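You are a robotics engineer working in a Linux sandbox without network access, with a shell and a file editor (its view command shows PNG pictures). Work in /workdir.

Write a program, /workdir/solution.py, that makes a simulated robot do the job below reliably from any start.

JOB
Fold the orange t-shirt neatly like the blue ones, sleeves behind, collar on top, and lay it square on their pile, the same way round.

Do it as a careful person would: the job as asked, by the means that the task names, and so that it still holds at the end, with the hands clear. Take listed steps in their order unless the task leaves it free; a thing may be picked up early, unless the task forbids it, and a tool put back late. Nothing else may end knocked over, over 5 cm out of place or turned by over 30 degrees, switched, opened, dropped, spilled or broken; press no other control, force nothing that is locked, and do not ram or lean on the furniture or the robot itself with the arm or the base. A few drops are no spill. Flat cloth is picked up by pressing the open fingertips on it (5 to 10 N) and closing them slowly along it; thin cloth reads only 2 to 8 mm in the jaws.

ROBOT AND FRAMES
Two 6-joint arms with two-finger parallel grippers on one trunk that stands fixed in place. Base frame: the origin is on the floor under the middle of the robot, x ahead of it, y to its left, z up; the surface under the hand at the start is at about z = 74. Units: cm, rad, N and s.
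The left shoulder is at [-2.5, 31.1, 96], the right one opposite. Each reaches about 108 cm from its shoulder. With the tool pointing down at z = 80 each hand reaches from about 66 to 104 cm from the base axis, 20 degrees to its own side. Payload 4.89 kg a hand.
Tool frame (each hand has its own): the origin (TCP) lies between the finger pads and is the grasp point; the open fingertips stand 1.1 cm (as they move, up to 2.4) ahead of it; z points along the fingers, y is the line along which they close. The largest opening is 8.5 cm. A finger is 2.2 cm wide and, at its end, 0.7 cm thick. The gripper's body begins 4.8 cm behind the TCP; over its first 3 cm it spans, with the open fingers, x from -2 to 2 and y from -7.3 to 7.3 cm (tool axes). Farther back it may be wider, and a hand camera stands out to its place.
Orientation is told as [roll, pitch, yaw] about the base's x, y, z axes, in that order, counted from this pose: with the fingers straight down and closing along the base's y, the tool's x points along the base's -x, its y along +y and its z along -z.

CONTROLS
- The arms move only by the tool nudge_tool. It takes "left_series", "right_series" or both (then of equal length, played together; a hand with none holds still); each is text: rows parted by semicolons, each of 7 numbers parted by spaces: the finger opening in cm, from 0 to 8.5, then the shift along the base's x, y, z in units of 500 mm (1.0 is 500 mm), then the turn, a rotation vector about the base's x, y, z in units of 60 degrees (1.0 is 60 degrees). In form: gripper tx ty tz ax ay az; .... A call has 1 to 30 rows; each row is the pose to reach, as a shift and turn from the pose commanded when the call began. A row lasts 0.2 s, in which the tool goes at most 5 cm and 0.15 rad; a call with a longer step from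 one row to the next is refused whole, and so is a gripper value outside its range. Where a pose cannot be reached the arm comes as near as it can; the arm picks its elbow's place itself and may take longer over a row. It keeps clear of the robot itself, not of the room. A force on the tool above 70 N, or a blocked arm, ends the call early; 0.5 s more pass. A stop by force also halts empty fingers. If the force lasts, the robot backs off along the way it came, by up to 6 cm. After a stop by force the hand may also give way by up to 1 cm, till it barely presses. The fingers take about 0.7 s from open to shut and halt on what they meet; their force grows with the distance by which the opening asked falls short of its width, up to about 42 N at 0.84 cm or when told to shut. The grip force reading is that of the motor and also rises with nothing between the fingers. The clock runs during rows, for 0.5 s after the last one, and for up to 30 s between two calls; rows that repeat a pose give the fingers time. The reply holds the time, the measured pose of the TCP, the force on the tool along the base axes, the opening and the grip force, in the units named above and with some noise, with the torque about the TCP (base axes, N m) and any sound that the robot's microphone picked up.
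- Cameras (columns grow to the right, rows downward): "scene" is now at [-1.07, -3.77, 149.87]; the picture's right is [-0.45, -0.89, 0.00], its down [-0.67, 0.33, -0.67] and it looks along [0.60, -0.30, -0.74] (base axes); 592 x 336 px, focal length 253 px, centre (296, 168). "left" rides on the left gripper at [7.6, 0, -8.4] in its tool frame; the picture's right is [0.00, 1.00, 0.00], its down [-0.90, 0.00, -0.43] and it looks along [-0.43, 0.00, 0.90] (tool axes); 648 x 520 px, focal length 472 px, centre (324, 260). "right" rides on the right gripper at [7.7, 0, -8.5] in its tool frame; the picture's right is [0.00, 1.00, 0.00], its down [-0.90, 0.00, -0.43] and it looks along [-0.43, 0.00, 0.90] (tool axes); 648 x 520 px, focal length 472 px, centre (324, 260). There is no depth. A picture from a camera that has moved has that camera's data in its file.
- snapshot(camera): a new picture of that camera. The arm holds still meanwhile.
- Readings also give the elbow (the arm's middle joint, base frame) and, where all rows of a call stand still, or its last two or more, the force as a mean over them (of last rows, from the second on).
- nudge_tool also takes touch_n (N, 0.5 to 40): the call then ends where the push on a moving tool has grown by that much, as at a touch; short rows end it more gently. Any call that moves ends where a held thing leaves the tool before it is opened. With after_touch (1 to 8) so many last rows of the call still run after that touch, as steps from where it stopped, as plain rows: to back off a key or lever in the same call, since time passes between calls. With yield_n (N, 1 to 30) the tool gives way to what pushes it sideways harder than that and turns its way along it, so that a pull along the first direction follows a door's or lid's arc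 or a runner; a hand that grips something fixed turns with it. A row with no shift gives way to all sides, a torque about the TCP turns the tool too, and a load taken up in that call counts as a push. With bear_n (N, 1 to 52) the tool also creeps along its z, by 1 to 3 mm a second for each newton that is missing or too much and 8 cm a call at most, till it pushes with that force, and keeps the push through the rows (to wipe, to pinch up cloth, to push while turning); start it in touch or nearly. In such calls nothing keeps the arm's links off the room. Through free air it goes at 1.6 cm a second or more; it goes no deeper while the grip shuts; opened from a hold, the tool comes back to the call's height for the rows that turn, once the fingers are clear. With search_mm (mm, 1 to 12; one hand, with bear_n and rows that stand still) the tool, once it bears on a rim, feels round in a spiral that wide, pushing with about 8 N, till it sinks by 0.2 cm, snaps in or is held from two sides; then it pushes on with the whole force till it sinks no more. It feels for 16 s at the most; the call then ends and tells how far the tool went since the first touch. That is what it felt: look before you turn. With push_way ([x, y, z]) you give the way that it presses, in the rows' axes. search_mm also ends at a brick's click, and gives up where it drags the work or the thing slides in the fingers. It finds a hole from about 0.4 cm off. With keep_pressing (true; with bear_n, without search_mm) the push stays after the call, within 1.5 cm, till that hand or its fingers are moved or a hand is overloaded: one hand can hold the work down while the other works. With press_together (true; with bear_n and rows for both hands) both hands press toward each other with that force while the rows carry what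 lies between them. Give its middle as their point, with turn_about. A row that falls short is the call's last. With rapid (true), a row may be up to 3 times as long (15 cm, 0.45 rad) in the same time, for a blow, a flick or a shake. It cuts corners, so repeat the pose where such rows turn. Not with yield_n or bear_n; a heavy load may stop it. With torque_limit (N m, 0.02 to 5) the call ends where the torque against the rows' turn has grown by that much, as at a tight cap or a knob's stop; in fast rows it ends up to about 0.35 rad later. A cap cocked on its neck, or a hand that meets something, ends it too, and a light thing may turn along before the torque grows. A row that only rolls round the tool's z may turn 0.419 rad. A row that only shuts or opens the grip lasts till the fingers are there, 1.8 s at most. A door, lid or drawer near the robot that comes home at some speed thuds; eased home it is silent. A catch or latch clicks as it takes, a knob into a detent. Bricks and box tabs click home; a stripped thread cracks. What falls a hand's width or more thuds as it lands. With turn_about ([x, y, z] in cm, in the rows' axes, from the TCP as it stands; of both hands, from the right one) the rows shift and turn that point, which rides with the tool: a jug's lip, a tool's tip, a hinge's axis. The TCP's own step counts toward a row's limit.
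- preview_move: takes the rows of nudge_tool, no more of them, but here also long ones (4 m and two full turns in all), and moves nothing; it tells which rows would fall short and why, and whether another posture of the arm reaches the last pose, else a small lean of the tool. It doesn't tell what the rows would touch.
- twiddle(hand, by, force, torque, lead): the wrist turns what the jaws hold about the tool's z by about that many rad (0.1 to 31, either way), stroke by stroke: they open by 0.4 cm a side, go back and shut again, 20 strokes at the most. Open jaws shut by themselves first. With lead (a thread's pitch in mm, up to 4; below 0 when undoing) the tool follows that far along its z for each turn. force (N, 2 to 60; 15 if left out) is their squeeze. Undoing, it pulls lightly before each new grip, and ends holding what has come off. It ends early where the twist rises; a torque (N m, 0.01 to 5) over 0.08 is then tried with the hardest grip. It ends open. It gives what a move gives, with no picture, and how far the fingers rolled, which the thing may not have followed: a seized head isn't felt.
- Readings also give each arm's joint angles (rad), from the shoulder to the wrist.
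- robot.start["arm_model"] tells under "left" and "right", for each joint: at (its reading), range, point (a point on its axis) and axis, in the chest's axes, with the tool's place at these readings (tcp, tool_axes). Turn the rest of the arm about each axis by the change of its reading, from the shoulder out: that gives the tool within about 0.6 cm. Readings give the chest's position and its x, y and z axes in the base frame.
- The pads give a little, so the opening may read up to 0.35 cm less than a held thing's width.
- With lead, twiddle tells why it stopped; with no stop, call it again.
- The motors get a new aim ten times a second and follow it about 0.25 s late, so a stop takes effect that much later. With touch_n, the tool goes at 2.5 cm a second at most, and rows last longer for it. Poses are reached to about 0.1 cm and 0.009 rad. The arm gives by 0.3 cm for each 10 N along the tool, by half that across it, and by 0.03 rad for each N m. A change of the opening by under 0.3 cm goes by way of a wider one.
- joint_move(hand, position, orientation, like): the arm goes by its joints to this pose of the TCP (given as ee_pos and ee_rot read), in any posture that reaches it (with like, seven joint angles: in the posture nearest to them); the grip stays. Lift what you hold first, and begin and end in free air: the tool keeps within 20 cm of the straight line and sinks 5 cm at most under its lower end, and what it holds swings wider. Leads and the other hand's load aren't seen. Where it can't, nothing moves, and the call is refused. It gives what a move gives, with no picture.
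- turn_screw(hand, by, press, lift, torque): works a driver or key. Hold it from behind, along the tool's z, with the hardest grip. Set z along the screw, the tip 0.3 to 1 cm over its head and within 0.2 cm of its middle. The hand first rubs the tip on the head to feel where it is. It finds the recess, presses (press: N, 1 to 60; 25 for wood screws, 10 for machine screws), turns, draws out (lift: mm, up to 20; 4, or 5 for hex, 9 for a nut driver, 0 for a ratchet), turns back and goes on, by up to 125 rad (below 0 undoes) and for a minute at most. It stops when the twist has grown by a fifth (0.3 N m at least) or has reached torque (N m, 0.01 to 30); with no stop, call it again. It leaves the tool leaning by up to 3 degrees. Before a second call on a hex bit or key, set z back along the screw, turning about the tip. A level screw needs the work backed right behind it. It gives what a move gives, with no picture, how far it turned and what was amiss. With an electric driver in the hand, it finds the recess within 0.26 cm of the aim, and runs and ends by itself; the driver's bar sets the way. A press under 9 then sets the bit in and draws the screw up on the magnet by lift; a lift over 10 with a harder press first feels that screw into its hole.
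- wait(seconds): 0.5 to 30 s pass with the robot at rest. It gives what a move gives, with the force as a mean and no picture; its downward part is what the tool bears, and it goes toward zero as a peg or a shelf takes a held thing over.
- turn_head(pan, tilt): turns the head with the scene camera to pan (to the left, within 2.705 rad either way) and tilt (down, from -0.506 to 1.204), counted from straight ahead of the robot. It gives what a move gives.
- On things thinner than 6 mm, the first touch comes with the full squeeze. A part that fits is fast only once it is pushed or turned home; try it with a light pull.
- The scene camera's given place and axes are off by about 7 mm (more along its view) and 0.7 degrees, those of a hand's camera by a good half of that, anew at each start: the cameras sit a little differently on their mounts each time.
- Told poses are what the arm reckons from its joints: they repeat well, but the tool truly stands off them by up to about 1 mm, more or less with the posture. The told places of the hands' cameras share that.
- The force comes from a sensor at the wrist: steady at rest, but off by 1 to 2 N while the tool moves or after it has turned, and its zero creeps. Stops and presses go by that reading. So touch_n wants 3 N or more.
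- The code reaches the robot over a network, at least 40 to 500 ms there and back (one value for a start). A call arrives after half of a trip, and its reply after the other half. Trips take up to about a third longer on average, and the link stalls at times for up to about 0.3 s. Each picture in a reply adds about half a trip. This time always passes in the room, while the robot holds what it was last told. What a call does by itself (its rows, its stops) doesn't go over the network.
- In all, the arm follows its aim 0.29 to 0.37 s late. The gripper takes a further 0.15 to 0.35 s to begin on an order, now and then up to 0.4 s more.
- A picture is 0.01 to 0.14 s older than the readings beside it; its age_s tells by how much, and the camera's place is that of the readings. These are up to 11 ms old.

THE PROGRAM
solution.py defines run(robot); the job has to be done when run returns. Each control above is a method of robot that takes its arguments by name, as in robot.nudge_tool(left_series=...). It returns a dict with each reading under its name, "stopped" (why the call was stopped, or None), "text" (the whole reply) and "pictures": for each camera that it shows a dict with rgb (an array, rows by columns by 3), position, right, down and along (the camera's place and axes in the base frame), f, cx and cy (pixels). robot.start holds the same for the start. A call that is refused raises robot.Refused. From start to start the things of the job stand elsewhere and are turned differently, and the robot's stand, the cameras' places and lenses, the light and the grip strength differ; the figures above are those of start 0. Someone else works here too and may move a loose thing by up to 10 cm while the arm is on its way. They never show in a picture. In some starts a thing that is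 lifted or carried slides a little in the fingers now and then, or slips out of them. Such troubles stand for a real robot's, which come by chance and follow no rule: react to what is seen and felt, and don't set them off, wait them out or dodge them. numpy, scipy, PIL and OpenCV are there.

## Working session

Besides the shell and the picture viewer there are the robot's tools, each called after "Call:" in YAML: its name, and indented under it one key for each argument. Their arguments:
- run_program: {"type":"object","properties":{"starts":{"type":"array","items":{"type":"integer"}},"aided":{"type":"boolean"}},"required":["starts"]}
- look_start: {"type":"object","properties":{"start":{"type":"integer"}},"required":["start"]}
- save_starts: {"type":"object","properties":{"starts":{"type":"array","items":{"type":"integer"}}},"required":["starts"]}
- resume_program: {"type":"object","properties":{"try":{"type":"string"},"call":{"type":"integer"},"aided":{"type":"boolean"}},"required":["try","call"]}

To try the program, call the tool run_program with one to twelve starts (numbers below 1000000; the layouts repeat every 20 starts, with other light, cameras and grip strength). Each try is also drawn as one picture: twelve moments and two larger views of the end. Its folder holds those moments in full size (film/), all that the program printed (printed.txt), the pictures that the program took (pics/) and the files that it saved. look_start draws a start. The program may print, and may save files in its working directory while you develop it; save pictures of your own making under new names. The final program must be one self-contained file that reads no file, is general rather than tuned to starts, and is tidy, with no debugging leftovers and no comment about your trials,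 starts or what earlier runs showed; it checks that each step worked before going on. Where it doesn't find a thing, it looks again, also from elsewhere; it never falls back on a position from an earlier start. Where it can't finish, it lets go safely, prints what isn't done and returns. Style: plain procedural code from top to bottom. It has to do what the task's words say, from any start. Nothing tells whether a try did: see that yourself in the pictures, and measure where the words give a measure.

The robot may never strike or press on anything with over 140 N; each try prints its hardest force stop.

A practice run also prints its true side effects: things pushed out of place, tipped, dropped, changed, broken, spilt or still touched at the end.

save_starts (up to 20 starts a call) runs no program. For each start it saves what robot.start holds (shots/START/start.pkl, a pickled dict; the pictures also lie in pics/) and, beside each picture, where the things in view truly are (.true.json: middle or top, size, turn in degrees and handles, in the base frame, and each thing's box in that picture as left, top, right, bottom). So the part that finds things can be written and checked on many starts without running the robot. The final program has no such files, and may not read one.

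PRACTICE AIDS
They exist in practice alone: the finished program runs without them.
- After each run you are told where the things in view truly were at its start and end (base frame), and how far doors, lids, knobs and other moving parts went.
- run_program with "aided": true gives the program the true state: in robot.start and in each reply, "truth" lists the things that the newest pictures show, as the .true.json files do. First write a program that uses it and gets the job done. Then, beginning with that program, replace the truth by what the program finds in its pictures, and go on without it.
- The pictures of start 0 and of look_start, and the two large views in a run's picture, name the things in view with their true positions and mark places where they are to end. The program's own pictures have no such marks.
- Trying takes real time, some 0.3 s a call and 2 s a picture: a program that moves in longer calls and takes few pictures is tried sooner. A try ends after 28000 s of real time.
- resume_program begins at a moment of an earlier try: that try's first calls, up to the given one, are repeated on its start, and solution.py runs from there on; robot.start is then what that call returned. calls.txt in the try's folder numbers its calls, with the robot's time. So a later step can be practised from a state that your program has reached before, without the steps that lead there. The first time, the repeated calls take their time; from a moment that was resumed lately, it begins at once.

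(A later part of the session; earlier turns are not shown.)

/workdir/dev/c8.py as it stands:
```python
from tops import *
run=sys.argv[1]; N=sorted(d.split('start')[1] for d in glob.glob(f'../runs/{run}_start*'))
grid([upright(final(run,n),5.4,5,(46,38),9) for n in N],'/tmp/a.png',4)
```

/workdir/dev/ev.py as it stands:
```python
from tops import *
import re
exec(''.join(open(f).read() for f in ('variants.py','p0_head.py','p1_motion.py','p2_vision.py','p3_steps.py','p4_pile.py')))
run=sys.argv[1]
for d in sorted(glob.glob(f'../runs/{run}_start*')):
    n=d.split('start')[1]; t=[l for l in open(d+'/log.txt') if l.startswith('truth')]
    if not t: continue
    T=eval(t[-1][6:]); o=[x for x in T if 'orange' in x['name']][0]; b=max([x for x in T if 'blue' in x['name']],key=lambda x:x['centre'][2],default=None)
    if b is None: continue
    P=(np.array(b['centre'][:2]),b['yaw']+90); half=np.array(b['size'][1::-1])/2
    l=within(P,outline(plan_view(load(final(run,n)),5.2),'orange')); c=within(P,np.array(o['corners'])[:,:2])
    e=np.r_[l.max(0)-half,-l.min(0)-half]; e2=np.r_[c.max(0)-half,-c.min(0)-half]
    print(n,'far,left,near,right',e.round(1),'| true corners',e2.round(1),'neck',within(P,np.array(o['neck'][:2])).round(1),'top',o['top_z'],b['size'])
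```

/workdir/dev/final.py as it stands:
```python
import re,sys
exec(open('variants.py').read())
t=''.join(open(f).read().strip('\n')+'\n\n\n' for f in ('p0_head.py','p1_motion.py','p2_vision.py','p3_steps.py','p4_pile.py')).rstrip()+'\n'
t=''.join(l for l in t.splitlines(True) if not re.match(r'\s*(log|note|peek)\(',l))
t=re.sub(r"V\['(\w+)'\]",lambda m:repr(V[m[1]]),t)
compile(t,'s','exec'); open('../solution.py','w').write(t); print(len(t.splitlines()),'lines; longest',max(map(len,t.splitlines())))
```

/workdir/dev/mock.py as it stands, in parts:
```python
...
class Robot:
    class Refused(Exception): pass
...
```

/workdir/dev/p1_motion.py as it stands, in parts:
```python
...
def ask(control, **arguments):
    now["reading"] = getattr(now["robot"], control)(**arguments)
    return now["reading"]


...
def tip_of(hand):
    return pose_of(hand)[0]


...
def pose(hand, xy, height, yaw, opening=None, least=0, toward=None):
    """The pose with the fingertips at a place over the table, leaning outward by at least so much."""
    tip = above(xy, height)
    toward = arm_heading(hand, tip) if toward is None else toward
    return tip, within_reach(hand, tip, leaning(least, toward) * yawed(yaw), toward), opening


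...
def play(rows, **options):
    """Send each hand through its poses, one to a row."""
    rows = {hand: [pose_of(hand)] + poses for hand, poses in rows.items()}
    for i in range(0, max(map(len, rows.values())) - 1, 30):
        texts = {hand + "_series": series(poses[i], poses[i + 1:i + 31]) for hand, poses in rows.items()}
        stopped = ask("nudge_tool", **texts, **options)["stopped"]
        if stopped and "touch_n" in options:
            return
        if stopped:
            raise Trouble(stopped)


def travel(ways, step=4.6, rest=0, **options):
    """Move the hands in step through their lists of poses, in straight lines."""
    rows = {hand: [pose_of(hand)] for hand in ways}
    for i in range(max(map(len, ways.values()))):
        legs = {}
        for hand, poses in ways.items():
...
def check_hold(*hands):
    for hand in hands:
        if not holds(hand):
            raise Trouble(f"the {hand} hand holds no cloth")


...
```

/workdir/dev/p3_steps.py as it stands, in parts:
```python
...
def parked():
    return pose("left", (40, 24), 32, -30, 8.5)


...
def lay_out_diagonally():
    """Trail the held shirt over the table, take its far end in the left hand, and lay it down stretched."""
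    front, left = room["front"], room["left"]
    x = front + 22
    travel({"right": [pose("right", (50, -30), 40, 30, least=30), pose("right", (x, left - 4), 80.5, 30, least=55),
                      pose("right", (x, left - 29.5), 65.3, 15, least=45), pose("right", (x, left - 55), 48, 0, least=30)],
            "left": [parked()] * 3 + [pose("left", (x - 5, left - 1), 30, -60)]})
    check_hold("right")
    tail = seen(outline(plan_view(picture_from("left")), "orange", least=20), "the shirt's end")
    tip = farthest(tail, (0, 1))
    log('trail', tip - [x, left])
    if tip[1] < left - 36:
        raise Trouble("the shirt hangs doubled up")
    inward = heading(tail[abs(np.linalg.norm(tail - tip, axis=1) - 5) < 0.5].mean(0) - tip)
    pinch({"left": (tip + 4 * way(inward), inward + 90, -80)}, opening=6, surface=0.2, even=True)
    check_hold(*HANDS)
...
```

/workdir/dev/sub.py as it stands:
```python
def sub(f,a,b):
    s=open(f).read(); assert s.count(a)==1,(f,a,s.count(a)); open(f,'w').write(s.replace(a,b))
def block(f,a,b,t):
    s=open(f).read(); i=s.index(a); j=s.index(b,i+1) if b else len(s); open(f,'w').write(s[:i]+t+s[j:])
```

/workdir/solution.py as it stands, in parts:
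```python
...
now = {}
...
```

Call:
run_program:
  starts: [149,169,189,209,229,155,175,171,154,152,158,159]
  aided: true

```text
start 149: the program ran to its end; ended at 244 s after 86 calls; force stops 0; side effects: none; picture: runs/037_start149/film.png
truly, at the start (base frame, cm): orange t-shirt middle [56.2, -40.0, 78.4], its own corners (two of the hem, then the upper outer ends) [[47.0, -38.2, 74.4], [57.8, -38.4, 74.2], [45.0, -50.2, 75.2], [51.3, -32.3, 74.1]], the middle of its top edge [66.0, -46.1, 74.4], 12% lying open; green rag middle [67.7, -7.4, 76.1], its own corners [[68.2, -1.3, 74.2], [59.5, -4.9, 74.2], [75.2, -5.3, 76.4], [77.9, -6.1, 74.1]], 24% lying open
truly, at the end (base frame, cm): orange t-shirt middle [49.8, -97.4, 79.3], its own corners (two of the hem, then the upper outer ends) [[61.8, -90.9, 78.6], [60.5, -106.6, 78.7], [54.8, -97.9, 78.9], [54.5, -105.0, 79.1]], the middle of its top edge [68.0, -103.1, 78.1], 29% lying open; rusty roadside barrier middle [65.5, 21.3, 75.2], turned -86.0 degrees; folded blue t-shirt middle [51.3, -98.8, 76.9], turned -108.0 degrees
The shirt lies folded on the pile.

start 169: the program ran to its end; ended at 27 s after 11 calls; force stops 0; side effects: work tee is still touched; picture: runs/037_start169/film.png
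truly, at the start (base frame, cm): orange t-shirt middle [56.2, -40.0, 78.4], its own corners (two of the hem, then the upper outer ends) [[47.0, -38.2, 74.4], [57.8, -38.4, 74.2], [45.0, -50.2, 75.2], [51.3, -32.3, 74.1]], the middle of its top edge [66.0, -46.1, 74.4], 12% lying open; green rag middle [67.7, -7.4, 76.1], its own corners [[68.2, -1.3, 74.2], [59.5, -4.9, 74.2], [75.2, -5.3, 76.4], [77.9, -6.1, 74.1]], 24% lying open; rusty roadside barrier middle [65.5, 21.3, 75.2], turned -86.0 degrees; orange pigment tin middle [77.5, 24.3, 74.9], turned -100.0 degrees
truly, at the end (base frame, cm): orange t-shirt middle [54.8, -49.9, 99.3], its own corners (two of the hem, then the upper outer ends) [[54.5, -33.2, 74.5], [52.5, -52.8, 85.0], [49.3, -51.0, 132.9], [53.4, -50.2, 74.1]], the middle of its top edge [47.6, -44.1, 107.5], 9% lying open; rusty roadside barrier middle [65.5, 21.3, 75.2], turned -86.0 degrees; green rag middle [67.7, -7.4, 76.1], its own corners [[68.2, -1.3, 74.2], [59.5, -4.9, 74.2], [75.2, -5.3, 76.4], [77.9, -6.1, 74.1]], 24% lying open
The shirt lies folded on the pile.

start 189: the program ran to its end; ended at 214 s after 87 calls; force stops 0; side effects: none; picture: runs/037_start189/film.png
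truly, at the start (base frame, cm): orange t-shirt middle [56.2, -40.0, 78.4], its own corners (two of the hem, then the upper outer ends) [[47.0, -38.2, 74.4], [57.8, -38.4, 74.2], [45.0, -50.2, 75.2], [51.3, -32.3, 74.1]], the middle of its top edge [66.0, -46.1, 74.4], 12% lying open; green rag middle [67.7, -7.4, 76.1], its own corners [[68.2, -1.3, 74.2], [59.5, -4.9, 74.2], [75.2, -5.3, 76.4], [77.9, -6.1, 74.1]], 24% lying open
truly, at the end (base frame, cm): orange t-shirt middle [49.7, -99.3, 79.2], its own corners (two of the hem, then the upper outer ends) [[62.5, -102.2, 78.7], [58.5, -112.2, 78.9], [56.9, -98.1, 79.7], [52.5, -107.9, 79.1]], the middle of its top edge [67.9, -106.0, 78.1], 28% lying open; rusty roadside barrier middle [65.5, 21.3, 75.2], turned -86.0 degrees; folded blue t-shirt middle [51.3, -99.3, 76.9], turned -107.0 degrees
The shirt lies folded on the pile.

start 209: the program ran to its end; ended at 32 s after 11 calls; force stops 0; side effects: work tee is still touched; picture: runs/037_start209/film.png
truly, at the start (base frame, cm): orange t-shirt middle [56.2, -40.0, 78.4], its own corners (two of the hem, then the upper outer ends) [[47.0, -38.2, 74.4], [57.8, -38.4, 74.2], [45.0, -50.2, 75.2], [51.2, -32.3, 74.1]], the middle of its top edge [66.0, -46.1, 74.4], 12% lying open; green rag middle [67.7, -7.4, 76.1], its own corners [[68.2, -1.4, 74.2], [59.5, -4.9, 74.2], [75.2, -5.3, 76.4], [77.9, -6.2, 74.1]], 24% lying open; rusty roadside barrier middle [65.5, 21.3, 75.2], turned -86.0 degrees
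truly, at the end (base frame, cm): orange t-shirt middle [54.9, -49.0, 102.0], its own corners (two of the hem, then the upper outer ends) [[49.8, -35.2, 74.2], [55.0, -50.5, 89.3], [49.2, -50.1, 132.1], [56.0, -52.7, 74.7]], the middle of its top edge [44.6, -49.4, 108.7], 9% lying open; rusty roadside barrier middle [65.5, 21.3, 75.2], turned -86.0 degrees; green rag middle [67.7, -7.4, 76.1], its own corners [[68.2, -1.4, 74.2], [59.5, -4.9, 74.2], [75.2, -5.3, 76.4], [77.9, -6.2, 74.1]], 24% lying open
The shirt lies folded on the pile.

start 229: the program ran to its end; ended at 229 s after 93 calls; force stops 0; side effects: none; picture: runs/037_start229/film.png
truly, at the start (base frame, cm): orange t-shirt middle [56.2, -40.0, 78.4], its own corners (two of the hem, then the upper outer ends) [[47.0, -38.2, 74.4], [57.8, -38.4, 74.2], [45.0, -50.2, 75.2], [51.3, -32.3, 74.1]], the middle of its top edge [66.0, -46.1, 74.4], 12% lying open; green rag middle [67.7, -7.4, 76.1], its own corners [[68.2, -1.3, 74.2], [59.5, -4.9, 74.2], [75.2, -5.3, 76.4], [77.9, -6.1, 74.1]], 24% lying open; rusty roadside barrier middle [65.5, 21.3, 75.2], turned -86.0 degrees; orange pigment tin middle [77.5, 24.3, 74.9], turned -100.0 degrees
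truly, at the end (base frame, cm): orange t-shirt middle [50.3, -97.6, 79.1], its own corners (two of the hem, then the upper outer ends) [[64.8, -97.5, 79.3], [64.2, -105.0, 78.7], [59.1, -94.7, 79.2], [54.5, -105.7, 79.2]], the middle of its top edge [66.9, -103.3, 78.1], 27% lying open; rusty roadside barrier middle [65.5, 21.3, 75.2], turned -86.0 degrees; folded blue t-shirt middle [52.2, -98.6, 76.9], turned -105.0 degrees
The shirt lies folded on the pile.

start 155: the program ran to its end; ended at 27 s after 11 calls; force stops 0; side effects: work tee is still touched; picture: runs/037_start155/film.png
truly, at the start (base frame, cm): orange t-shirt middle [58.3, -43.0, 78.4], its own corners (two of the hem, then the upper outer ends) [[48.9, -41.9, 74.4], [59.7, -41.3, 74.2], [47.8, -54.0, 75.2], [52.7, -35.8, 74.1]], the middle of its top edge [68.5, -48.4, 74.4], 12% lying open; green rag middle [72.7, -2.4, 76.1], its own corners [[73.2, 3.7, 74.2], [64.5, 0.1, 74.2], [80.2, -0.3, 76.4], [82.9, -1.1, 74.1]], 24% lying open
truly, at the end (base frame, cm): orange t-shirt middle [59.7, -42.0, 105.4], its own corners (two of the hem, then the upper outer ends) [[53.1, -36.4, 74.2], [60.5, -41.8, 93.1], [54.0, -41.8, 134.1], [61.3, -44.7, 77.9]], the middle of its top edge [51.7, -44.0, 112.0], 7% lying open; rusty roadside barrier middle [70.5, 26.3, 75.2], turned -86.0 degrees
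The shirt lies folded on the pile.

start 175: the program ran to its end; ended at 216 s after 86 calls; force stops 0; side effects: none; picture: runs/037_start175/film.png
truly, at the start (base frame, cm): orange t-shirt middle [58.3, -43.0, 78.4], its own corners (two of the hem, then the upper outer ends) [[48.9, -41.9, 74.4], [59.7, -41.3, 74.2], [47.8, -54.0, 75.2], [52.7, -35.8, 74.1]], the middle of its top edge [68.5, -48.4, 74.4], 12% lying open; green rag middle [72.7, -2.4, 76.1], its own corners [[73.2, 3.7, 74.2], [64.5, 0.1, 74.2], [80.2, -0.3, 76.4], [82.9, -1.1, 74.1]], 24% lying open; folded blue t-shirt middle [57.9, -89.8, 76.9], turned -94.0 degrees
truly, at the end (base frame, cm): orange t-shirt middle [54.6, -88.0, 79.3], its own corners (two of the hem, then the upper outer ends) [[66.9, -80.2, 78.4], [66.4, -94.4, 79.0], [61.3, -87.8, 79.6], [59.9, -92.7, 80.0]], the middle of its top edge [73.4, -92.2, 78.1], 29% lying open; folded blue t-shirt middle [55.9, -89.3, 76.9], turned -96.0 degrees
The shirt lies folded on the pile.

start 171: the program ran to its end; ended at 33 s after 11 calls; force stops 0; side effects: work tee is still touched; picture: runs/037_start171/film.png
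truly, at the start (base frame, cm): orange t-shirt middle [53.6, -43.1, 78.4], its own corners (two of the hem, then the upper outer ends) [[44.1, -43.5, 74.4], [54.7, -41.2, 74.2], [45.0, -55.6, 75.2], [47.0, -36.8, 74.1]], the middle of its top edge [64.5, -46.8, 74.4], 12% lying open; green rag middle [62.7, -2.4, 76.1], its own corners [[63.2, 3.7, 74.2], [54.5, 0.1, 74.2], [70.2, -0.3, 76.4], [72.9, -1.1, 74.1]], 24% lying open
truly, at the end (base frame, cm): orange t-shirt middle [51.6, -43.0, 104.4], its own corners (two of the hem, then the upper outer ends) [[47.2, -36.5, 74.2], [55.3, -45.3, 92.4], [45.5, -42.9, 133.8], [51.3, -44.9, 76.6]], the middle of its top edge [41.9, -45.6, 111.6], 8% lying open; rusty roadside barrier middle [60.5, 26.3, 75.2], turned -86.0 degrees; green rag middle [62.7, -2.4, 76.1], its own corners [[63.2, 3.7, 74.2], [54.5, 0.1, 74.2], [70.2, -0.3, 76.4], [72.9, -1.1, 74.1]], 24% lying open
The shirt lies folded on the pile.

start 154: the program ran to its end; ended at 225 s after 92 calls; force stops 0; side effects: none; picture: runs/037_start154/film.png
truly, at the start (base frame, cm): orange t-shirt middle [60.5, -29.4, 78.4], its own corners (two of the hem, then the upper outer ends) [[51.1, -28.8, 74.4], [61.9, -27.7, 74.2], [50.6, -40.9, 75.2], [54.7, -22.4, 74.1]], the middle of its top edge [71.0, -34.3, 74.4], 12% lying open; folded blue t-shirt middle [56.5, -83.9, 76.9], turned -85.0 degrees; folded blue t-shirt middle [58.0, -82.8, 74.9], turned -87.0 degrees; green rag middle [72.7, 2.6, 76.1], its own corners [[73.2, 8.7, 74.2], [64.5, 5.1, 74.2], [80.1, 4.7, 76.4], [82.9, 3.9, 74.1]], 24% lying open
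truly, at the end (base frame, cm): orange t-shirt middle [54.5, -85.3, 79.2], its own corners (two of the hem, then the upper outer ends) [[63.8, -85.5, 78.7], [64.3, -89.7, 78.8], [60.4, -82.3, 79.6], [62.8, -90.1, 79.3]], the middle of its top edge [74.4, -87.2, 78.1], 30% lying open; folded blue t-shirt middle [55.6, -84.1, 76.9], turned -86.0 degrees
The shirt lies folded on the pile.

start 152: the program ran to its end; ended at 223 s after 92 calls; force stops 0; side effects: none; picture: runs/037_start152/film.png
truly, at the start (base frame, cm): orange t-shirt middle [55.7, -36.8, 78.4], its own corners (two of the hem, then the upper outer ends) [[46.3, -35.6, 74.4], [57.1, -35.2, 74.2], [45.1, -47.7, 75.2], [50.3, -29.5, 74.1]], the middle of its top edge [65.8, -42.3, 74.4], 12% lying open; green rag middle [67.7, 2.6, 76.1], its own corners [[68.2, 8.7, 74.2], [59.5, 5.1, 74.2], [75.1, 4.7, 76.4], [77.9, 3.9, 74.1]], 24% lying open; folded blue t-shirt middle [53.3, -89.6, 76.9], turned -86.0 degrees
truly, at the end (base frame, cm): orange t-shirt middle [50.6, -88.8, 79.3], its own corners (two of the hem, then the upper outer ends) [[59.3, -75.3, 78.8], [63.3, -92.9, 79.2], [56.3, -90.3, 78.4], [60.0, -93.5, 79.9]], the middle of its top edge [69.0, -87.3, 78.1], 28% lying open; rusty roadside barrier middle [65.5, 31.3, 75.2], turned -86.0 degrees; folded blue t-shirt middle [52.3, -89.7, 76.9], turned -89.0 degrees
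The shirt lies folded on the pile.

start 158: the program ran to its end; ended at 220 s after 86 calls; force stops 0; side effects: none; picture: runs/037_start158/film.png
truly, at the start (base frame, cm): orange t-shirt middle [51.5, -38.4, 78.4], its own corners (two of the hem, then the upper outer ends) [[42.0, -38.0, 74.4], [52.8, -36.7, 74.2], [41.8, -50.1, 75.2], [45.5, -31.6, 74.1]], the middle of its top edge [62.1, -43.1, 74.4], 12% lying open; green rag middle [62.7, 2.6, 76.1], its own corners [[63.2, 8.7, 74.2], [54.5, 5.1, 74.2], [70.1, 4.7, 76.4], [72.9, 3.9, 74.1]], 24% lying open
truly, at the end (base frame, cm): orange t-shirt middle [46.5, -84.2, 79.2], its own corners (two of the hem, then the upper outer ends) [[59.0, -82.8, 78.9], [60.5, -90.1, 78.7], [55.0, -81.9, 79.3], [53.7, -92.6, 79.4]], the middle of its top edge [64.6, -83.6, 78.1], 26% lying open; rusty roadside barrier middle [60.5, 31.3, 75.2], turned -86.0 degrees; folded blue t-shirt middle [48.0, -83.5, 76.9], turned -86.0 degrees; green rag middle [63.0, 3.1, 76.0], its own corners [[62.6, 11.0, 74.1], [54.6, 5.1, 74.2], [71.4, 4.6, 76.4], [73.0, 4.3, 74.1]], 25% lying open
The shirt lies folded on the pile.

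start 159: the program ran to its end; ended at 259 s after 92 calls; force stops 0; side effects: none; picture: runs/037_start159/film.png
truly, at the start (base frame, cm): orange t-shirt middle [60.7, -33.5, 78.4], its own corners (two of the hem, then the upper outer ends) [[51.4, -31.8, 74.4], [62.3, -31.9, 74.2], [49.6, -43.8, 75.2], [55.7, -25.9, 74.1]], the middle of its top edge [70.6, -39.5, 74.4], 12% lying open; green rag middle [77.7, 2.6, 76.1], its own corners [[78.2, 8.7, 74.2], [69.5, 5.1, 74.2], [85.1, 4.7, 76.4], [87.9, 3.9, 74.1]], 24% lying open
truly, at the end (base frame, cm): orange t-shirt middle [59.3, -81.1, 79.2], its own corners (two of the hem, then the upper outer ends) [[70.5, -81.6, 79.2], [71.5, -84.6, 79.0], [63.6, -77.0, 79.2], [66.7, -87.1, 80.2]], the middle of its top edge [78.8, -79.5, 78.1], 28% lying open; folded blue t-shirt middle [60.6, -80.8, 76.9], turned -84.0 degrees
The shirt lies folded on the pile.
```

```bash
cd /workdir; cp dev/final_030.py solution.py; for d in runs/037_start*; do echo $d $(grep -h "forced" $d/log.txt) $(grep -h "diagonal" $d/log.txt | awk '{print $NF}') $(grep -h " collar " $d/log.txt | sed -n 2p | awk '{print $(NF-5),$(NF-4),$(NF-3),$(NF-2)}') $(grep -h " tried " $d/log.txt | sed 's/.*L \[\([^]]*\)\] \([0-9.]*\).*/\2/') $(grep -h "^faults" $d/log.txt); done; cd dev; python3 ev.py 037; python3 c8.py 037
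```

```text
runs/037_start149 forced 0 74.9 [57.7, -56.2] -144.8 2.4 0.22 faults [] faults [] faults [] faults [] faults
runs/037_start152 forced 1 69.1 [58.4, -51.3] -140.0 2.0 0.24 0.28 faults [] faults [] faults [] faults [] faults
runs/037_start154 forced 1 73.8 [60.1, -54.0] -144.1 2.2 0.00 0.25 faults [] faults [] faults [] faults [] faults
runs/037_start155
runs/037_start158 forced 0 71.5 [54.5, -55.2] -138.3 1.6 0.53 faults [] faults [] faults [] faults [] faults
runs/037_start159 forced 1 71.2 [65.9, -53.6] -138.3 1.4 0.48 0.24 faults [] faults [] faults [] faults [] faults
runs/037_start169
runs/037_start171
runs/037_start175 forced 0 69.0 [58.8, -53.7] -142.6 2.4 0.23 faults [] faults [] faults [] faults [] faults
runs/037_start189 forced 0 71.9 [57.7, -58.1] -142.3 1.5 0.25 faults [] faults [] faults [] faults [] faults
runs/037_start209
runs/037_start229 forced 1 70.4 [54.7, -57.3] -144.2 2.2 0.55 0.43 faults [] faults [] faults [] faults [] faults
149 far,left,near,right [-0.7  0.6  0.2  0.3] | true corners [-2.2 -0.5 -0.8 -0.9] neck [17.2  1.1] top 81.9 [28.6, 37.2, 2.0]
152 far,left,near,right [-1.3  1.1 -0.9  0.1] | true corners [-3.6  0.  -1.2 -1.4] neck [16.7  2.1] top 82.1 [28.6, 37.2, 2.0]
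154 far,left,near,right [0.6 0.5 2.4 2.3] | true corners [0.9 0.1 1.2 0.4] neck [18.5 -4.4] top 81.6 [28.6, 37.2, 2.0]
158 far,left,near,right [-0.6 -1.3 -0.6 -0.9] | true corners [-1.1 -0.9 -0.6 -3.1] neck [16.6 -1.3] top 81.7 [28.6, 37.2, 2.0]
159 far,left,near,right [ 1.3 -0.1 -0.1  0.5] | true corners [-0.8 -0.2 -0.4 -1.9] neck [18.2 -0.6] top 81.6 [28.6, 37.2, 2.0]
175 far,left,near,right [-0.5  1.3 -0.2 -0.8] | true corners [-2.6 -0.4 -0.9 -1.7] neck [17.7 -1.1] top 82.1 [28.6, 37.2, 2.0]
189 far,left,near,right [ 1.  -0.  -0.3  1.1] | true corners [-0.5 -0.  -0.6 -0.8] neck [17.8 -1.6] top 81.7 [28.6, 37.2, 2.0]
229 far,left,near,right [-1.3  1.7 -0.2 -1.6] | true corners [-3.8  1.  -0.5 -2.2] neck [15.4 -0.7] top 81.5 [28.6, 37.2, 2.0]
```

View /tmp/a.png

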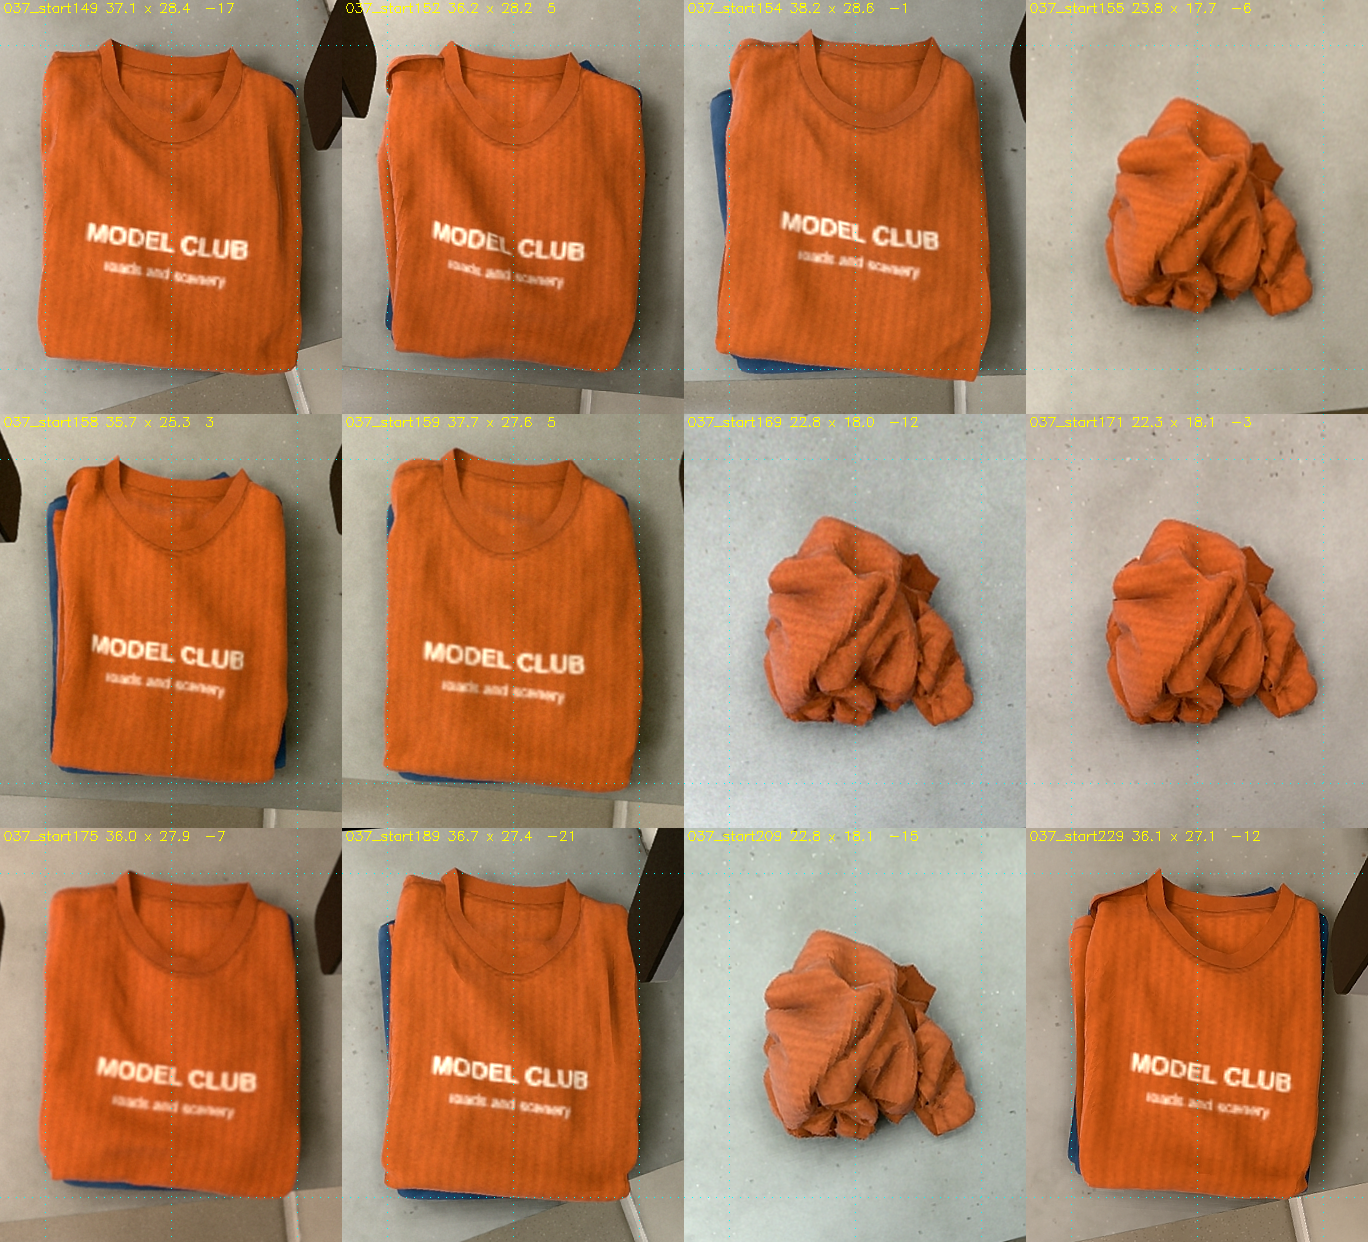

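```bash
cd /workdir; for n in 155 169; do tail -14 runs/037_start$n/log.txt | cut -c1-200; done; for n in 171 209; do grep -i "error\|Trouble" runs/037_start$n/log.txt | cut -c1-200; done; for d in runs/037_start*; do echo $d $(grep -o "^\[ *[0-9]* *[0-9.]*\] \(survey\|trail\|diagonal\|hung\|snapped\|package\|trouble\)" $d/log.txt | tr -d '\n') $(grep -o "^\[ *[0-9]* *[0-9.]*\]" $d/log.txt | tail -1) $(stat -c %y $d/printed.txt | cut -c12-19); done
```

```text
              ~~~^^^^^^^^^^^^^^^^^^^^^^^^^^^^^^^^^^
  File "solution.py", line 1083, in ask
    r = real_ask(control, **k)
  File "solution.py", line 89, in ask
    now["reading"] = getattr(now["robot"], control)(**arguments)
                     ~~~~~~~~~~~~~~~~~~~~~~~~~~~~~~^^^^^^^^^^^^^
           ~~~~~~~~~~~~^^
Refused: the controller broke the call off; the robot may have moved

[  835  20.3] trouble        L [40.0, 24.0, 106.0] 8.53 [-0.4, 0.8, 0.6] R [51.7, -53.1, 74.2] 0.65 [-2.7, 2.3, 3.4]
              ~~~^^^^^^^^^^^^^^^^^^^^^^^^^^^^^^^^^^
  File "solution.py", line 1083, in ask
    r = real_ask(control, **k)
  File "solution.py", line 89, in ask
    now["reading"] = getattr(now["robot"], control)(**arguments)
                     ~~~~~~~~~~~~~~~~~~~~~~~~~~~~~~^^^^^^^^^^^^^
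           ~~~~~~~~~~~~^^
Refused: the controller broke the call off; the robot may have moved

[  733  19.9] trouble        L [40.0, 24.1, 106.0] 8.53 [-0.1, -0.7, 0.2] R [48.6, -49.7, 74.2] 0.76 [2.1, 0.3, 7.8]
[  782  24.5] trouble        L [40.0, 24.0, 106.0] 8.52 [-0.4, -0.4, -0.6] R [48.4, -54.1, 74.3] 0.76 [2.0, -2.9, 7.1]
[  833  23.1] trouble        L [40.0, 23.9, 106.0] 8.52 [-1.4, -1.5, 0.2] R [48.7, -49.4, 74.2] 0.83 [2.8, -1.7, 5.3]
runs/037_start149 [ 16 7.5] survey[ 764 32.3] trail[ 1429 48.7] diagonal[ 2428 83.4] hung[ 3558 120.3] snapped[ 4634 166.6] package [ 6010 243.2] 18:52:31
runs/037_start152 [ 16 7.6] survey[ 797 31.0] trail[ 1444 45.5] diagonal[ 2750 88.8] hung[ 3653 118.6] snapped[ 4649 160.1] package [ 5715 222.3] 18:45:03
runs/037_start154 [ 15 6.8] survey[ 761 29.6] trail[ 1395 44.1] diagonal[ 2747 86.9] hung[ 3722 117.9] snapped[ 4733 159.8] package [ 5840 224.6] 18:49:31
runs/037_start155 [ 15 6.6] survey[ 835 20.3] trouble [ 835 20.3] 17:23:46
runs/037_start158 [ 16 6.4] survey[ 1008 30.4] trail[ 1730 46.0] diagonal[ 2743 78.8] hung[ 3708 111.3] snapped[ 4773 154.6] package [ 5938 219.5] 18:48:40
runs/037_start159 [ 19 7.2] survey[ 1002 32.5] trail[ 1761 50.7] diagonal[ 3259 99.9] hung[ 4356 136.7] snapped[ 5414 184.5] package [ 6726 257.6] 19:01:57
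runs/037_start169 [ 13 6.4] survey[ 733 19.9] trouble [ 733 19.9] 17:24:39
runs/037_start171 [ 16 7.8] survey[ 782 24.5] trouble [ 782 24.5] 17:25:48
runs/037_start175 [ 15 6.8] survey[ 888 29.5] trail[ 1549 43.9] diagonal[ 2461 74.9] hung[ 3413 105.8] snapped[ 4466 147.8] package [ 5663 215.2] 18:46:36
runs/037_start189 [ 16 6.7] survey[ 860 28.8] trail[ 1496 43.1] diagonal[ 2375 75.4] hung[ 3342 105.1] snapped[ 4385 148.4] package [ 5543 213.9] 18:42:29
runs/037_start209 [ 21 7.8] survey[ 833 23.1] trouble [ 833 23.1] 17:24:18
runs/037_start229 [ 14 6.4] survey[ 911 29.7] trail[ 1536 44.7] diagonal[ 3162 87.7] hung[ 4622 118.1] snapped[ 5535 160.4] package [ 6705 228.7] 19:04:06
```

```bash
cd /workdir/dev; cat > /tmp/e.py <<'E'
from sub import *
sub('p1_motion.py','''        stopped = ask("nudge_tool", **texts, **options)["stopped"]
''','''        try:
            stopped = ask("nudge_tool", **texts, **options)["stopped"]
        except now["robot"].Refused:
            # A call that is broken off may have moved the hands: go on from the row that they have reached.
            ask("wait", seconds=0.5)
            reached = np.argmin(sum(np.linalg.norm([row[0] - tip_of(hand) for row in poses[i:i + 31]], axis=1)
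                                    for hand, poses in rows.items()))
            if not reached:
                raise
            play({hand: poses[i + reached:] for hand, poses in rows.items()}, **options)
            return
''')
sub('p3_steps.py','''    travel({"right": [pose("right", (50, -30), 40, 30, least=30), pose("right", (x, left - 4), 80.5, 30, least=55),
                      pose("right", (x, left - 29.5), 65.3, 15, least=45), pose("right", (x, left - 55), 48, 0, least=30)],
            "left": [parked()] * 3 + [pose("left", (x - 5, left - 1), 30, -60)]})
''','''    travel({"right": [pose("right", (50, -30), 40, 30, least=30)], "left": [parked()]})
    check_hold("right")
    travel({"right": [pose("right", (x, left - 4), 80.5, 30, least=55), pose("right", (x, left - 29.5), 65.3, 15, least=45),
                      pose("right", (x, left - 55), 48, 0, least=30)],
            "left": [parked()] * 2 + [pose("left", (x - 5, left - 1), 30, -60)]})
''')
E
PYTHONPATH=. python3 /tmp/e.py; python3 final.py; cp ../solution.py final_038.py; grep -n "def \|Refused" mock.py | head -30
cat > /tmp/m3.py <<'E'
import mock, sys
real = mock.Robot.nudge_tool
count = [0]
def nudge(self, **k):
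    r = real(self, **k); self.kept = r; count[0] += 1
    if count[0] in (7, 9, 20, 33) and len(k) <= 2 and all('series' in a for a in k):
        print('[broke off %d]' % count[0], end=' '); raise self.Refused('broke')
    return r
mock.Robot.nudge_tool = nudge
mock.Robot.wait = lambda self, seconds: self.kept
exec(open('m2.py').read())
E
(timeout 100 python3 m2.py 9 13 2>&1 | tail -5) & PYTHONPATH=. timeout 100 python3 /tmp/m3.py 4 2>&1 | tail; wait; diff final_030.py final_038.py; grep -n "log(\|note(\|peek(\|V\[" ../solution.py
```

```text
1026 lines; longest 126
6:    class Refused(Exception): pass
7:    def __init__(s, n, pics, G):
9:    def nudge_tool(s, **k):
25:    def wait(s, seconds): s.r['clock'] += seconds; return s.r
26:    def turn_head(s, **k): return s.r
27:    def snapshot(s, camera):
30:def synth(poly):
34:def shirt(G, c, ang, half=99, low=0):
Traceback (most recent call last):
  File "/tmp/m3.py", line 1, in <module>
    import mock, sys
  File "/workdir/dev/mock.py", line 4, in <module>
    from vis import load
  File "/workdir/dev/vis.py", line 1, in <module>
    import json, numpy as np, cv2
ModuleNotFoundError: No module named 'cv2'
9 The shirt lies folded on the pile.
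13 The shirt lies folded on the pile.
174c174,184
<         stopped = ask("nudge_tool", **texts, **options)["stopped"]
---
>         try:
>             stopped = ask("nudge_tool", **texts, **options)["stopped"]
>         except now["robot"].Refused:
>             # A call that is broken off may have moved the hands: go on from the row that they have reached.
>             ask("wait", seconds=0.5)
>             reached = np.argmin(sum(np.linalg.norm([row[0] - tip_of(hand) for row in poses[i:i + 31]], axis=1)
>                                     for hand, poses in rows.items()))
>             if not reached:
>                 raise
>             play({hand: poses[i + reached:] for hand, poses in rows.items()}, **options)
>             return
207c217
< def pinch(spots, opening, surface=0.0, even=False, lean=(0, 0)):
---
> def pinch(spots, opening, surface=0.0, even=False, lean=(0, 0), hover=10):
222c232
<         ways[hand] = [(tip + [0, 0, 10], within_reach(hand, tip + [0, 0, 10], turn), opening)]
---
>         ways[hand] = [(tip + [0, 0, hover], within_reach(hand, tip + [0, 0, hover], turn), opening)]
255c265
< def let_go(outward, opening=4.0):
---
> def let_go(outward, opening=4.0, hover=10):
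257c267
<     steps = [(0.25, 0), (1.0, 0), (1.8, 0), (2.1, 0.2), (2.3, 1.5), (2.3, 10)]
---
>     steps = [(0.25, 0), (1.0, 0), (1.8, 0), (2.1, 0.2), (2.3, 1.5), (2.3, hover)]
551c561
<     score = (distance if toward is None else border @ way(toward)) - 100 * awkward
---
>     score = (distance if toward is None else border @ way(toward)) - 100 * (awkward | (depth_in(border, spots) < 0))
562,564c572,576
<     travel({"right": [pose("right", (50, -30), 40, 30, least=30), pose("right", (x, left - 4), 80.5, 30, least=55),
<                       pose("right", (x, left - 29.5), 65.3, 15, least=45), pose("right", (x, left - 55), 48, 0, least=30)],
<             "left": [parked()] * 3 + [pose("left", (x - 5, left - 1), 30, -60)]})
---
>     travel({"right": [pose("right", (50, -30), 40, 30, least=30)], "left": [parked()]})
>     check_hold("right")
>     travel({"right": [pose("right", (x, left - 4), 80.5, 30, least=55), pose("right", (x, left - 29.5), 65.3, 15, least=45),
>                       pose("right", (x, left - 55), 48, 0, least=30)],
>             "left": [parked()] * 2 + [pose("left", (x - 5, left - 1), 30, -60)]})
573c585
<     x = front + np.clip(108 - from_left_arm((front + 25, left - 42)), 0, 5)
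---
>     x = front + np.clip(108 - from_left_arm((front + 25, max(left - 42, -50))), 0, 5)
577c589,592
<     travel({"left": [pose("left", (x + 4, left + 7), 39, -70), pose("left", (x + 47, left + 6), 15, -70),
---
>     # With the shirt any farther to the right, the arms would meet over its shoulders.
>     shift = max(0, -72 - y)
>     travel({"left": [pose("left", (x + 4, left + 7 + shift), 39, -70),
>                      pose("left", (x + 47, left + 6 + 0.8 * shift), 15 + shift, -70),
579c594
<             "right": [pose("right", (x + 4, y), 39, 45), pose("right", (x + 47, y), 4, 45)]})
---
>             "right": [pose("right", (x + 4, y + shift), 39, 45), pose("right", (x + 47, y + shift), 4, 45)]})
652c667
<     empty, lift = {"left": short - line - 0.5, "right": 20}, np.array([0.7, 0.7, 3.5])
---
>     empty, lift, hover = {"left": short - line - 0.5, "right": 20}, np.array([0.7, 0.7, 3.5]), 10
655c670
<                for hand, across in empty.items()}, opening=2 * bite - 2)
---
>                for hand, across in empty.items()}, opening=2 * bite - 2, hover=hover)
661c676,677
<         let_go({hand: collar[1] for hand in empty})
---
>         hover = 4
>         let_go({hand: collar[1] for hand in empty}, hover=hover)
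729c745
<     angle, length = box[1] + 1.5, pile_box()[2] + 1
---
>     angle, length = box[1] + 1, pile_box()[2] + 0.8
749c765
<     together(held_at(15, 21, -2.7), held_at(end + 41.5, 23, -2.7), held_at(end + 13, 18), held_at(end + 4.5, 10),
---
>     together(held_at(15, 21, -3), held_at(end + 41.5, 23, -3), held_at(end + 13, 18), held_at(end + 4.5, 10),
386:    shade = np.log(view[..., 0][tuple(pixels(arcs).T)].mean(0) + 1)
425:    profile = np.log(np.median(band[rows], 1) + 1)
```

```bash
cd /workdir/dev; cp /tmp/m3.py m3.py; timeout 60 python3 m3.py 4 2>&1 | tail -5; cmp ../solution.py final_038.py
```

```text
4 [broke off 7] [broke off 9] [broke off 20] [broke off 33] The shirt lies folded on the pile.
```

Call:
run_program:
  starts: [300,302,304,307,309,311,313,315,316,317]

```text
start 300: the program ran to its end; ended at 207 s after 82 calls; force stops 0; side effects: none; picture: runs/038_start300/film.png
truly, at the start (base frame, cm): orange t-shirt middle [54.3, -30.1, 78.4], its own corners (two of the hem, then the upper outer ends) [[44.9, -29.7, 74.4], [55.6, -28.4, 74.2], [44.6, -41.8, 75.2], [48.3, -23.3, 74.1]], the middle of its top edge [64.9, -34.8, 74.4], 12% lying open; green rag middle [67.7, 2.6, 76.1], its own corners [[68.2, 8.7, 74.2], [59.5, 5.1, 74.2], [75.1, 4.7, 76.4], [77.9, 3.9, 74.1]], 24% lying open
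truly, at the end (base frame, cm): orange t-shirt middle [49.9, -90.2, 79.2], its own corners (two of the hem, then the upper outer ends) [[62.4, -87.7, 79.2], [63.3, -95.5, 78.6], [56.4, -87.2, 79.1], [57.3, -96.8, 79.5]], the middle of its top edge [68.4, -86.6, 78.1], 27% lying open; rusty roadside barrier middle [65.5, 31.3, 75.2], turned -86.0 degrees; folded blue t-shirt middle [51.8, -89.7, 76.9], turned -82.0 degrees
The shirt lies folded on the pile.

start 302: the program ran to its end; ended at 234 s after 88 calls; force stops 0; side effects: none; picture: runs/038_start302/film.png
truly, at the start (base frame, cm): orange t-shirt middle [59.8, -34.7, 78.4], its own corners (two of the hem, then the upper outer ends) [[50.4, -35.8, 74.5], [60.9, -32.8, 74.2], [52.1, -47.8, 75.2], [52.8, -28.9, 74.1]], the middle of its top edge [71.0, -37.7, 74.4], 12% lying open
truly, at the end (base frame, cm): orange t-shirt middle [55.2, -84.9, 79.2], its own corners (two of the hem, then the upper outer ends) [[65.3, -84.8, 78.8], [65.6, -89.4, 78.8], [61.0, -81.2, 79.9], [62.3, -88.8, 79.1]], the middle of its top edge [75.6, -87.9, 78.1], 30% lying open; folded blue t-shirt middle [56.9, -85.2, 76.9], turned -94.0 degrees
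The shirt lies folded on the pile.

start 304: the program ran to its end; ended at 711 s after 256 calls; force stops 0; side effects: none; picture: runs/038_start304/film.png
truly, at the start (base frame, cm): orange t-shirt middle [47.0, -30.1, 78.4], its own corners (two of the hem, then the upper outer ends) [[37.7, -31.8, 74.4], [47.9, -28.1, 74.2], [40.1, -43.7, 75.2], [39.6, -24.8, 74.1]], the middle of its top edge [58.3, -32.3, 74.4], 12% lying open; green rag middle [57.7, 7.6, 76.1], its own corners [[58.1, 13.7, 74.2], [49.5, 10.1, 74.2], [65.1, 9.7, 76.4], [67.9, 8.9, 74.1]], 24% lying open; folded blue t-shirt middle [42.6, -80.8, 76.9], turned -79.0 degrees; folded blue t-shirt middle [43.9, -79.4, 74.9], turned -81.0 degrees
truly, at the end (base frame, cm): orange t-shirt middle [40.4, -80.5, 79.2], its own corners (two of the hem, then the upper outer ends) [[52.4, -73.2, 78.8], [52.2, -78.9, 79.3], [47.7, -74.6, 78.9], [47.7, -84.2, 79.6]], the middle of its top edge [58.8, -78.4, 78.1], 28% lying open; rusty roadside barrier middle [55.5, 36.3, 75.2], turned -86.0 degrees; green rag middle [58.2, 8.0, 76.1], its own corners [[57.4, 14.7, 74.2], [48.3, 10.5, 74.7], [65.9, 11.2, 76.5], [67.9, 9.7, 74.1]], 24% lying open; folded blue t-shirt middle [42.5, -80.4, 76.9], turned -79.0 degrees
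This attempt failed: stopped in row 1 (right hand): the held thing left the tool; the commanded pose is now the measured one
Opening the shirt again: the shirt hangs doubled up
Opening the shirt again: the shirt hangs doubled up
Opening the shirt again: the shirt's end is not in sight
This attempt failed: the shirt does not open out
Opening the shirt again: stopped in row 15 (right hand): the held thing left the tool; the commanded pose is now the measured one
Opening the shirt again: the shirt hangs doubled up
The shirt lies folded on the pile.

start 307: the program ran to its end; ended at 235 s after 82 calls; force stops 0; side effects: none; picture: runs/038_start307/film.png
truly, at the start (base frame, cm): orange t-shirt middle [60.4, -31.0, 78.4], its own corners (two of the hem, then the upper outer ends) [[51.1, -32.7, 74.4], [61.2, -29.0, 74.2], [53.6, -44.6, 75.2], [53.0, -25.7, 74.1]], the middle of its top edge [71.7, -33.2, 74.4], 12% lying open; green rag middle [67.7, 7.6, 76.1], its own corners [[68.1, 13.7, 74.2], [59.5, 10.1, 74.2], [75.1, 9.7, 76.4], [77.9, 8.9, 74.1]], 24% lying open
truly, at the end (base frame, cm): orange t-shirt middle [50.3, -81.5, 79.2], its own corners (two of the hem, then the upper outer ends) [[61.9, -84.4, 78.5], [59.8, -90.4, 78.8], [56.2, -83.5, 79.7], [56.3, -90.1, 79.3]], the middle of its top edge [69.3, -83.9, 78.1], 28% lying open; folded blue t-shirt middle [51.3, -81.6, 76.9], turned -101.0 degrees; rusty roadside barrier middle [65.5, 36.3, 75.2], turned -86.0 degrees
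The shirt lies folded on the pile.

start 309: the program ran to its end; ended at 252 s after 82 calls; force stops 0; side effects: none; picture: runs/038_start309/film.png
truly, at the start (base frame, cm): orange t-shirt middle [56.2, -40.0, 78.4], its own corners (two of the hem, then the upper outer ends) [[47.0, -38.2, 74.4], [57.8, -38.4, 74.2], [45.0, -50.2, 75.2], [51.3, -32.3, 74.1]], the middle of its top edge [66.0, -46.1, 74.4], 12% lying open; green rag middle [67.7, -7.4, 76.1], its own corners [[68.2, -1.3, 74.2], [59.5, -4.9, 74.2], [75.2, -5.3, 76.4], [77.9, -6.1, 74.1]], 24% lying open; rusty roadside barrier middle [65.5, 21.3, 75.2], turned -86.0 degrees
truly, at the end (base frame, cm): orange t-shirt middle [50.7, -99.1, 79.2], its own corners (two of the hem, then the upper outer ends) [[61.6, -98.1, 78.6], [61.3, -105.5, 78.9], [59.0, -99.5, 80.0], [55.5, -104.6, 79.1]], the middle of its top edge [69.6, -104.2, 78.1], 30% lying open; rusty roadside barrier middle [65.5, 21.3, 75.2], turned -86.0 degrees; folded blue t-shirt middle [52.1, -99.8, 76.9], turned -105.0 degrees
The shirt lies folded on the pile.

start 311: the program ran to its end; ended at 228 s after 82 calls; force stops 0; side effects: none; picture: runs/038_start311/film.png
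truly, at the start (base frame, cm): orange t-shirt middle [53.6, -43.1, 78.4], its own corners (two of the hem, then the upper outer ends) [[44.1, -43.5, 74.4], [54.7, -41.2, 74.2], [45.0, -55.6, 75.2], [47.0, -36.8, 74.1]], the middle of its top edge [64.5, -46.8, 74.4], 12% lying open; green rag middle [62.7, -2.4, 76.1], its own corners [[63.2, 3.7, 74.2], [54.5, 0.1, 74.2], [70.2, -0.3, 76.4], [72.9, -1.1, 74.1]], 24% lying open
truly, at the end (base frame, cm): orange t-shirt middle [45.0, -90.3, 79.2], its own corners (two of the hem, then the upper outer ends) [[54.8, -86.9, 78.9], [53.3, -93.3, 79.4], [53.0, -87.3, 79.6], [52.5, -96.7, 80.5]], the middle of its top edge [66.0, -89.5, 78.0], 29% lying open; folded blue t-shirt middle [46.8, -89.6, 76.9], turned -84.0 degrees
The shirt lies folded on the pile.

start 313: the program ran to its end; ended at 249 s after 82 calls; force stops 0; side effects: none; picture: runs/038_start313/film.png
truly, at the start (base frame, cm): orange t-shirt middle [61.6, -23.8, 78.4], its own corners (two of the hem, then the upper outer ends) [[52.6, -20.9, 74.4], [63.4, -22.4, 74.2], [49.2, -32.5, 75.2], [57.6, -15.6, 74.1]], the middle of its top edge [70.6, -31.1, 74.4], 12% lying open; green rag middle [77.7, 7.6, 76.1], its own corners [[78.1, 13.7, 74.2], [69.5, 10.1, 74.2], [85.1, 9.7, 76.4], [87.9, 8.9, 74.1]], 24% lying open
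truly, at the end (base frame, cm): orange t-shirt middle [58.7, -76.2, 79.2], its own corners (two of the hem, then the upper outer ends) [[72.4, -74.7, 79.4], [72.9, -83.5, 79.2], [67.7, -72.9, 78.8], [65.1, -83.4, 80.7]], the middle of its top edge [76.2, -76.9, 78.1], 26% lying open; folded blue t-shirt middle [60.6, -76.2, 76.9], turned -95.0 degrees
The shirt lies folded on the pile.

start 315: the program ran to its end; ended at 232 s after 82 calls; force stops 0; side effects: none; picture: runs/038_start315/film.png
truly, at the start (base frame, cm): orange t-shirt middle [58.3, -43.0, 78.4], its own corners (two of the hem, then the upper outer ends) [[48.9, -41.9, 74.4], [59.7, -41.3, 74.2], [47.8, -54.0, 75.2], [52.7, -35.8, 74.1]], the middle of its top edge [68.5, -48.4, 74.4], 12% lying open; green rag middle [72.7, -2.4, 76.1], its own corners [[73.2, 3.7, 74.2], [64.5, 0.1, 74.2], [80.2, -0.3, 76.4], [82.9, -1.1, 74.1]], 24% lying open
truly, at the end (base frame, cm): orange t-shirt middle [54.8, -89.8, 79.3], its own corners (two of the hem, then the upper outer ends) [[66.5, -92.9, 79.2], [62.5, -96.1, 78.9], [62.7, -93.0, 78.9], [60.2, -97.8, 80.5]], the middle of its top edge [74.5, -92.2, 78.1], 28% lying open; folded blue t-shirt middle [56.4, -89.5, 76.9], turned -96.0 degrees
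The shirt lies folded on the pile.

start 316: the program ran to its end; ended at 229 s after 82 calls; force stops 0; side effects: none; picture: runs/038_start316/film.png
truly, at the start (base frame, cm): orange t-shirt middle [47.7, -31.2, 78.4], its own corners (two of the hem, then the upper outer ends) [[38.2, -31.6, 74.4], [48.8, -29.3, 74.2], [39.1, -43.7, 75.2], [41.1, -24.9, 74.1]], the middle of its top edge [58.6, -34.9, 74.4], 12% lying open; green rag middle [62.7, 7.6, 76.1], its own corners [[63.1, 13.7, 74.2], [54.5, 10.1, 74.2], [70.1, 9.7, 76.4], [72.9, 8.9, 74.1]], 24% lying open
truly, at the end (base frame, cm): orange t-shirt middle [43.8, -82.8, 79.1], its own corners (two of the hem, then the upper outer ends) [[57.3, -74.4, 78.6], [56.1, -87.6, 78.5], [52.8, -84.3, 78.7], [50.4, -87.9, 79.7]], the middle of its top edge [62.6, -82.4, 78.1], 30% lying open; rusty roadside barrier middle [60.5, 36.3, 75.2], turned -86.0 degrees; green rag middle [62.7, 7.6, 76.0], its own corners [[63.0, 13.8, 74.2], [54.5, 10.1, 74.2], [71.1, 9.2, 76.3], [73.0, 9.5, 74.1]], 25% lying open; folded blue t-shirt middle [45.2, -84.2, 76.9], turned -96.0 degrees
The shirt lies folded on the pile.

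start 317: the program ran to its end; ended at 230 s after 82 calls; force stops 0; side effects: none; picture: runs/038_start317/film.png
truly, at the start (base frame, cm): orange t-shirt middle [47.4, -27.0, 78.4], its own corners (two of the hem, then the upper outer ends) [[38.0, -26.1, 74.4], [48.8, -25.3, 74.2], [37.2, -38.2, 75.2], [41.7, -19.9, 74.1]], the middle of its top edge [57.7, -32.2, 74.4], 12% lying open; green rag middle [62.7, 7.6, 76.1], its own corners [[63.1, 13.7, 74.2], [54.5, 10.1, 74.2], [70.1, 9.7, 76.4], [72.9, 8.9, 74.1]], 24% lying open
truly, at the end (base frame, cm): orange t-shirt middle [46.1, -78.4, 79.2], its own corners (two of the hem, then the upper outer ends) [[58.2, -68.8, 78.6], [56.9, -84.5, 78.8], [51.8, -81.7, 78.4], [53.1, -85.1, 79.6]], the middle of its top edge [65.2, -78.2, 78.1], 30% lying open; rusty roadside barrier middle [60.5, 36.3, 75.2], turned -86.0 degrees; green rag middle [62.7, 7.6, 76.0], its own corners [[62.8, 14.0, 74.2], [54.5, 10.1, 74.2], [71.8, 8.6, 76.1], [72.9, 9.8, 74.1]], 25% lying open; folded blue t-shirt middle [47.5, -79.4, 76.9], turned -100.0 degrees
The shirt lies folded on the pile.
```

```bash
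cd /workdir/dev; ls ../runs | tail -2; python3 c8.py 038
```

```text
038_start316
038_start317
```

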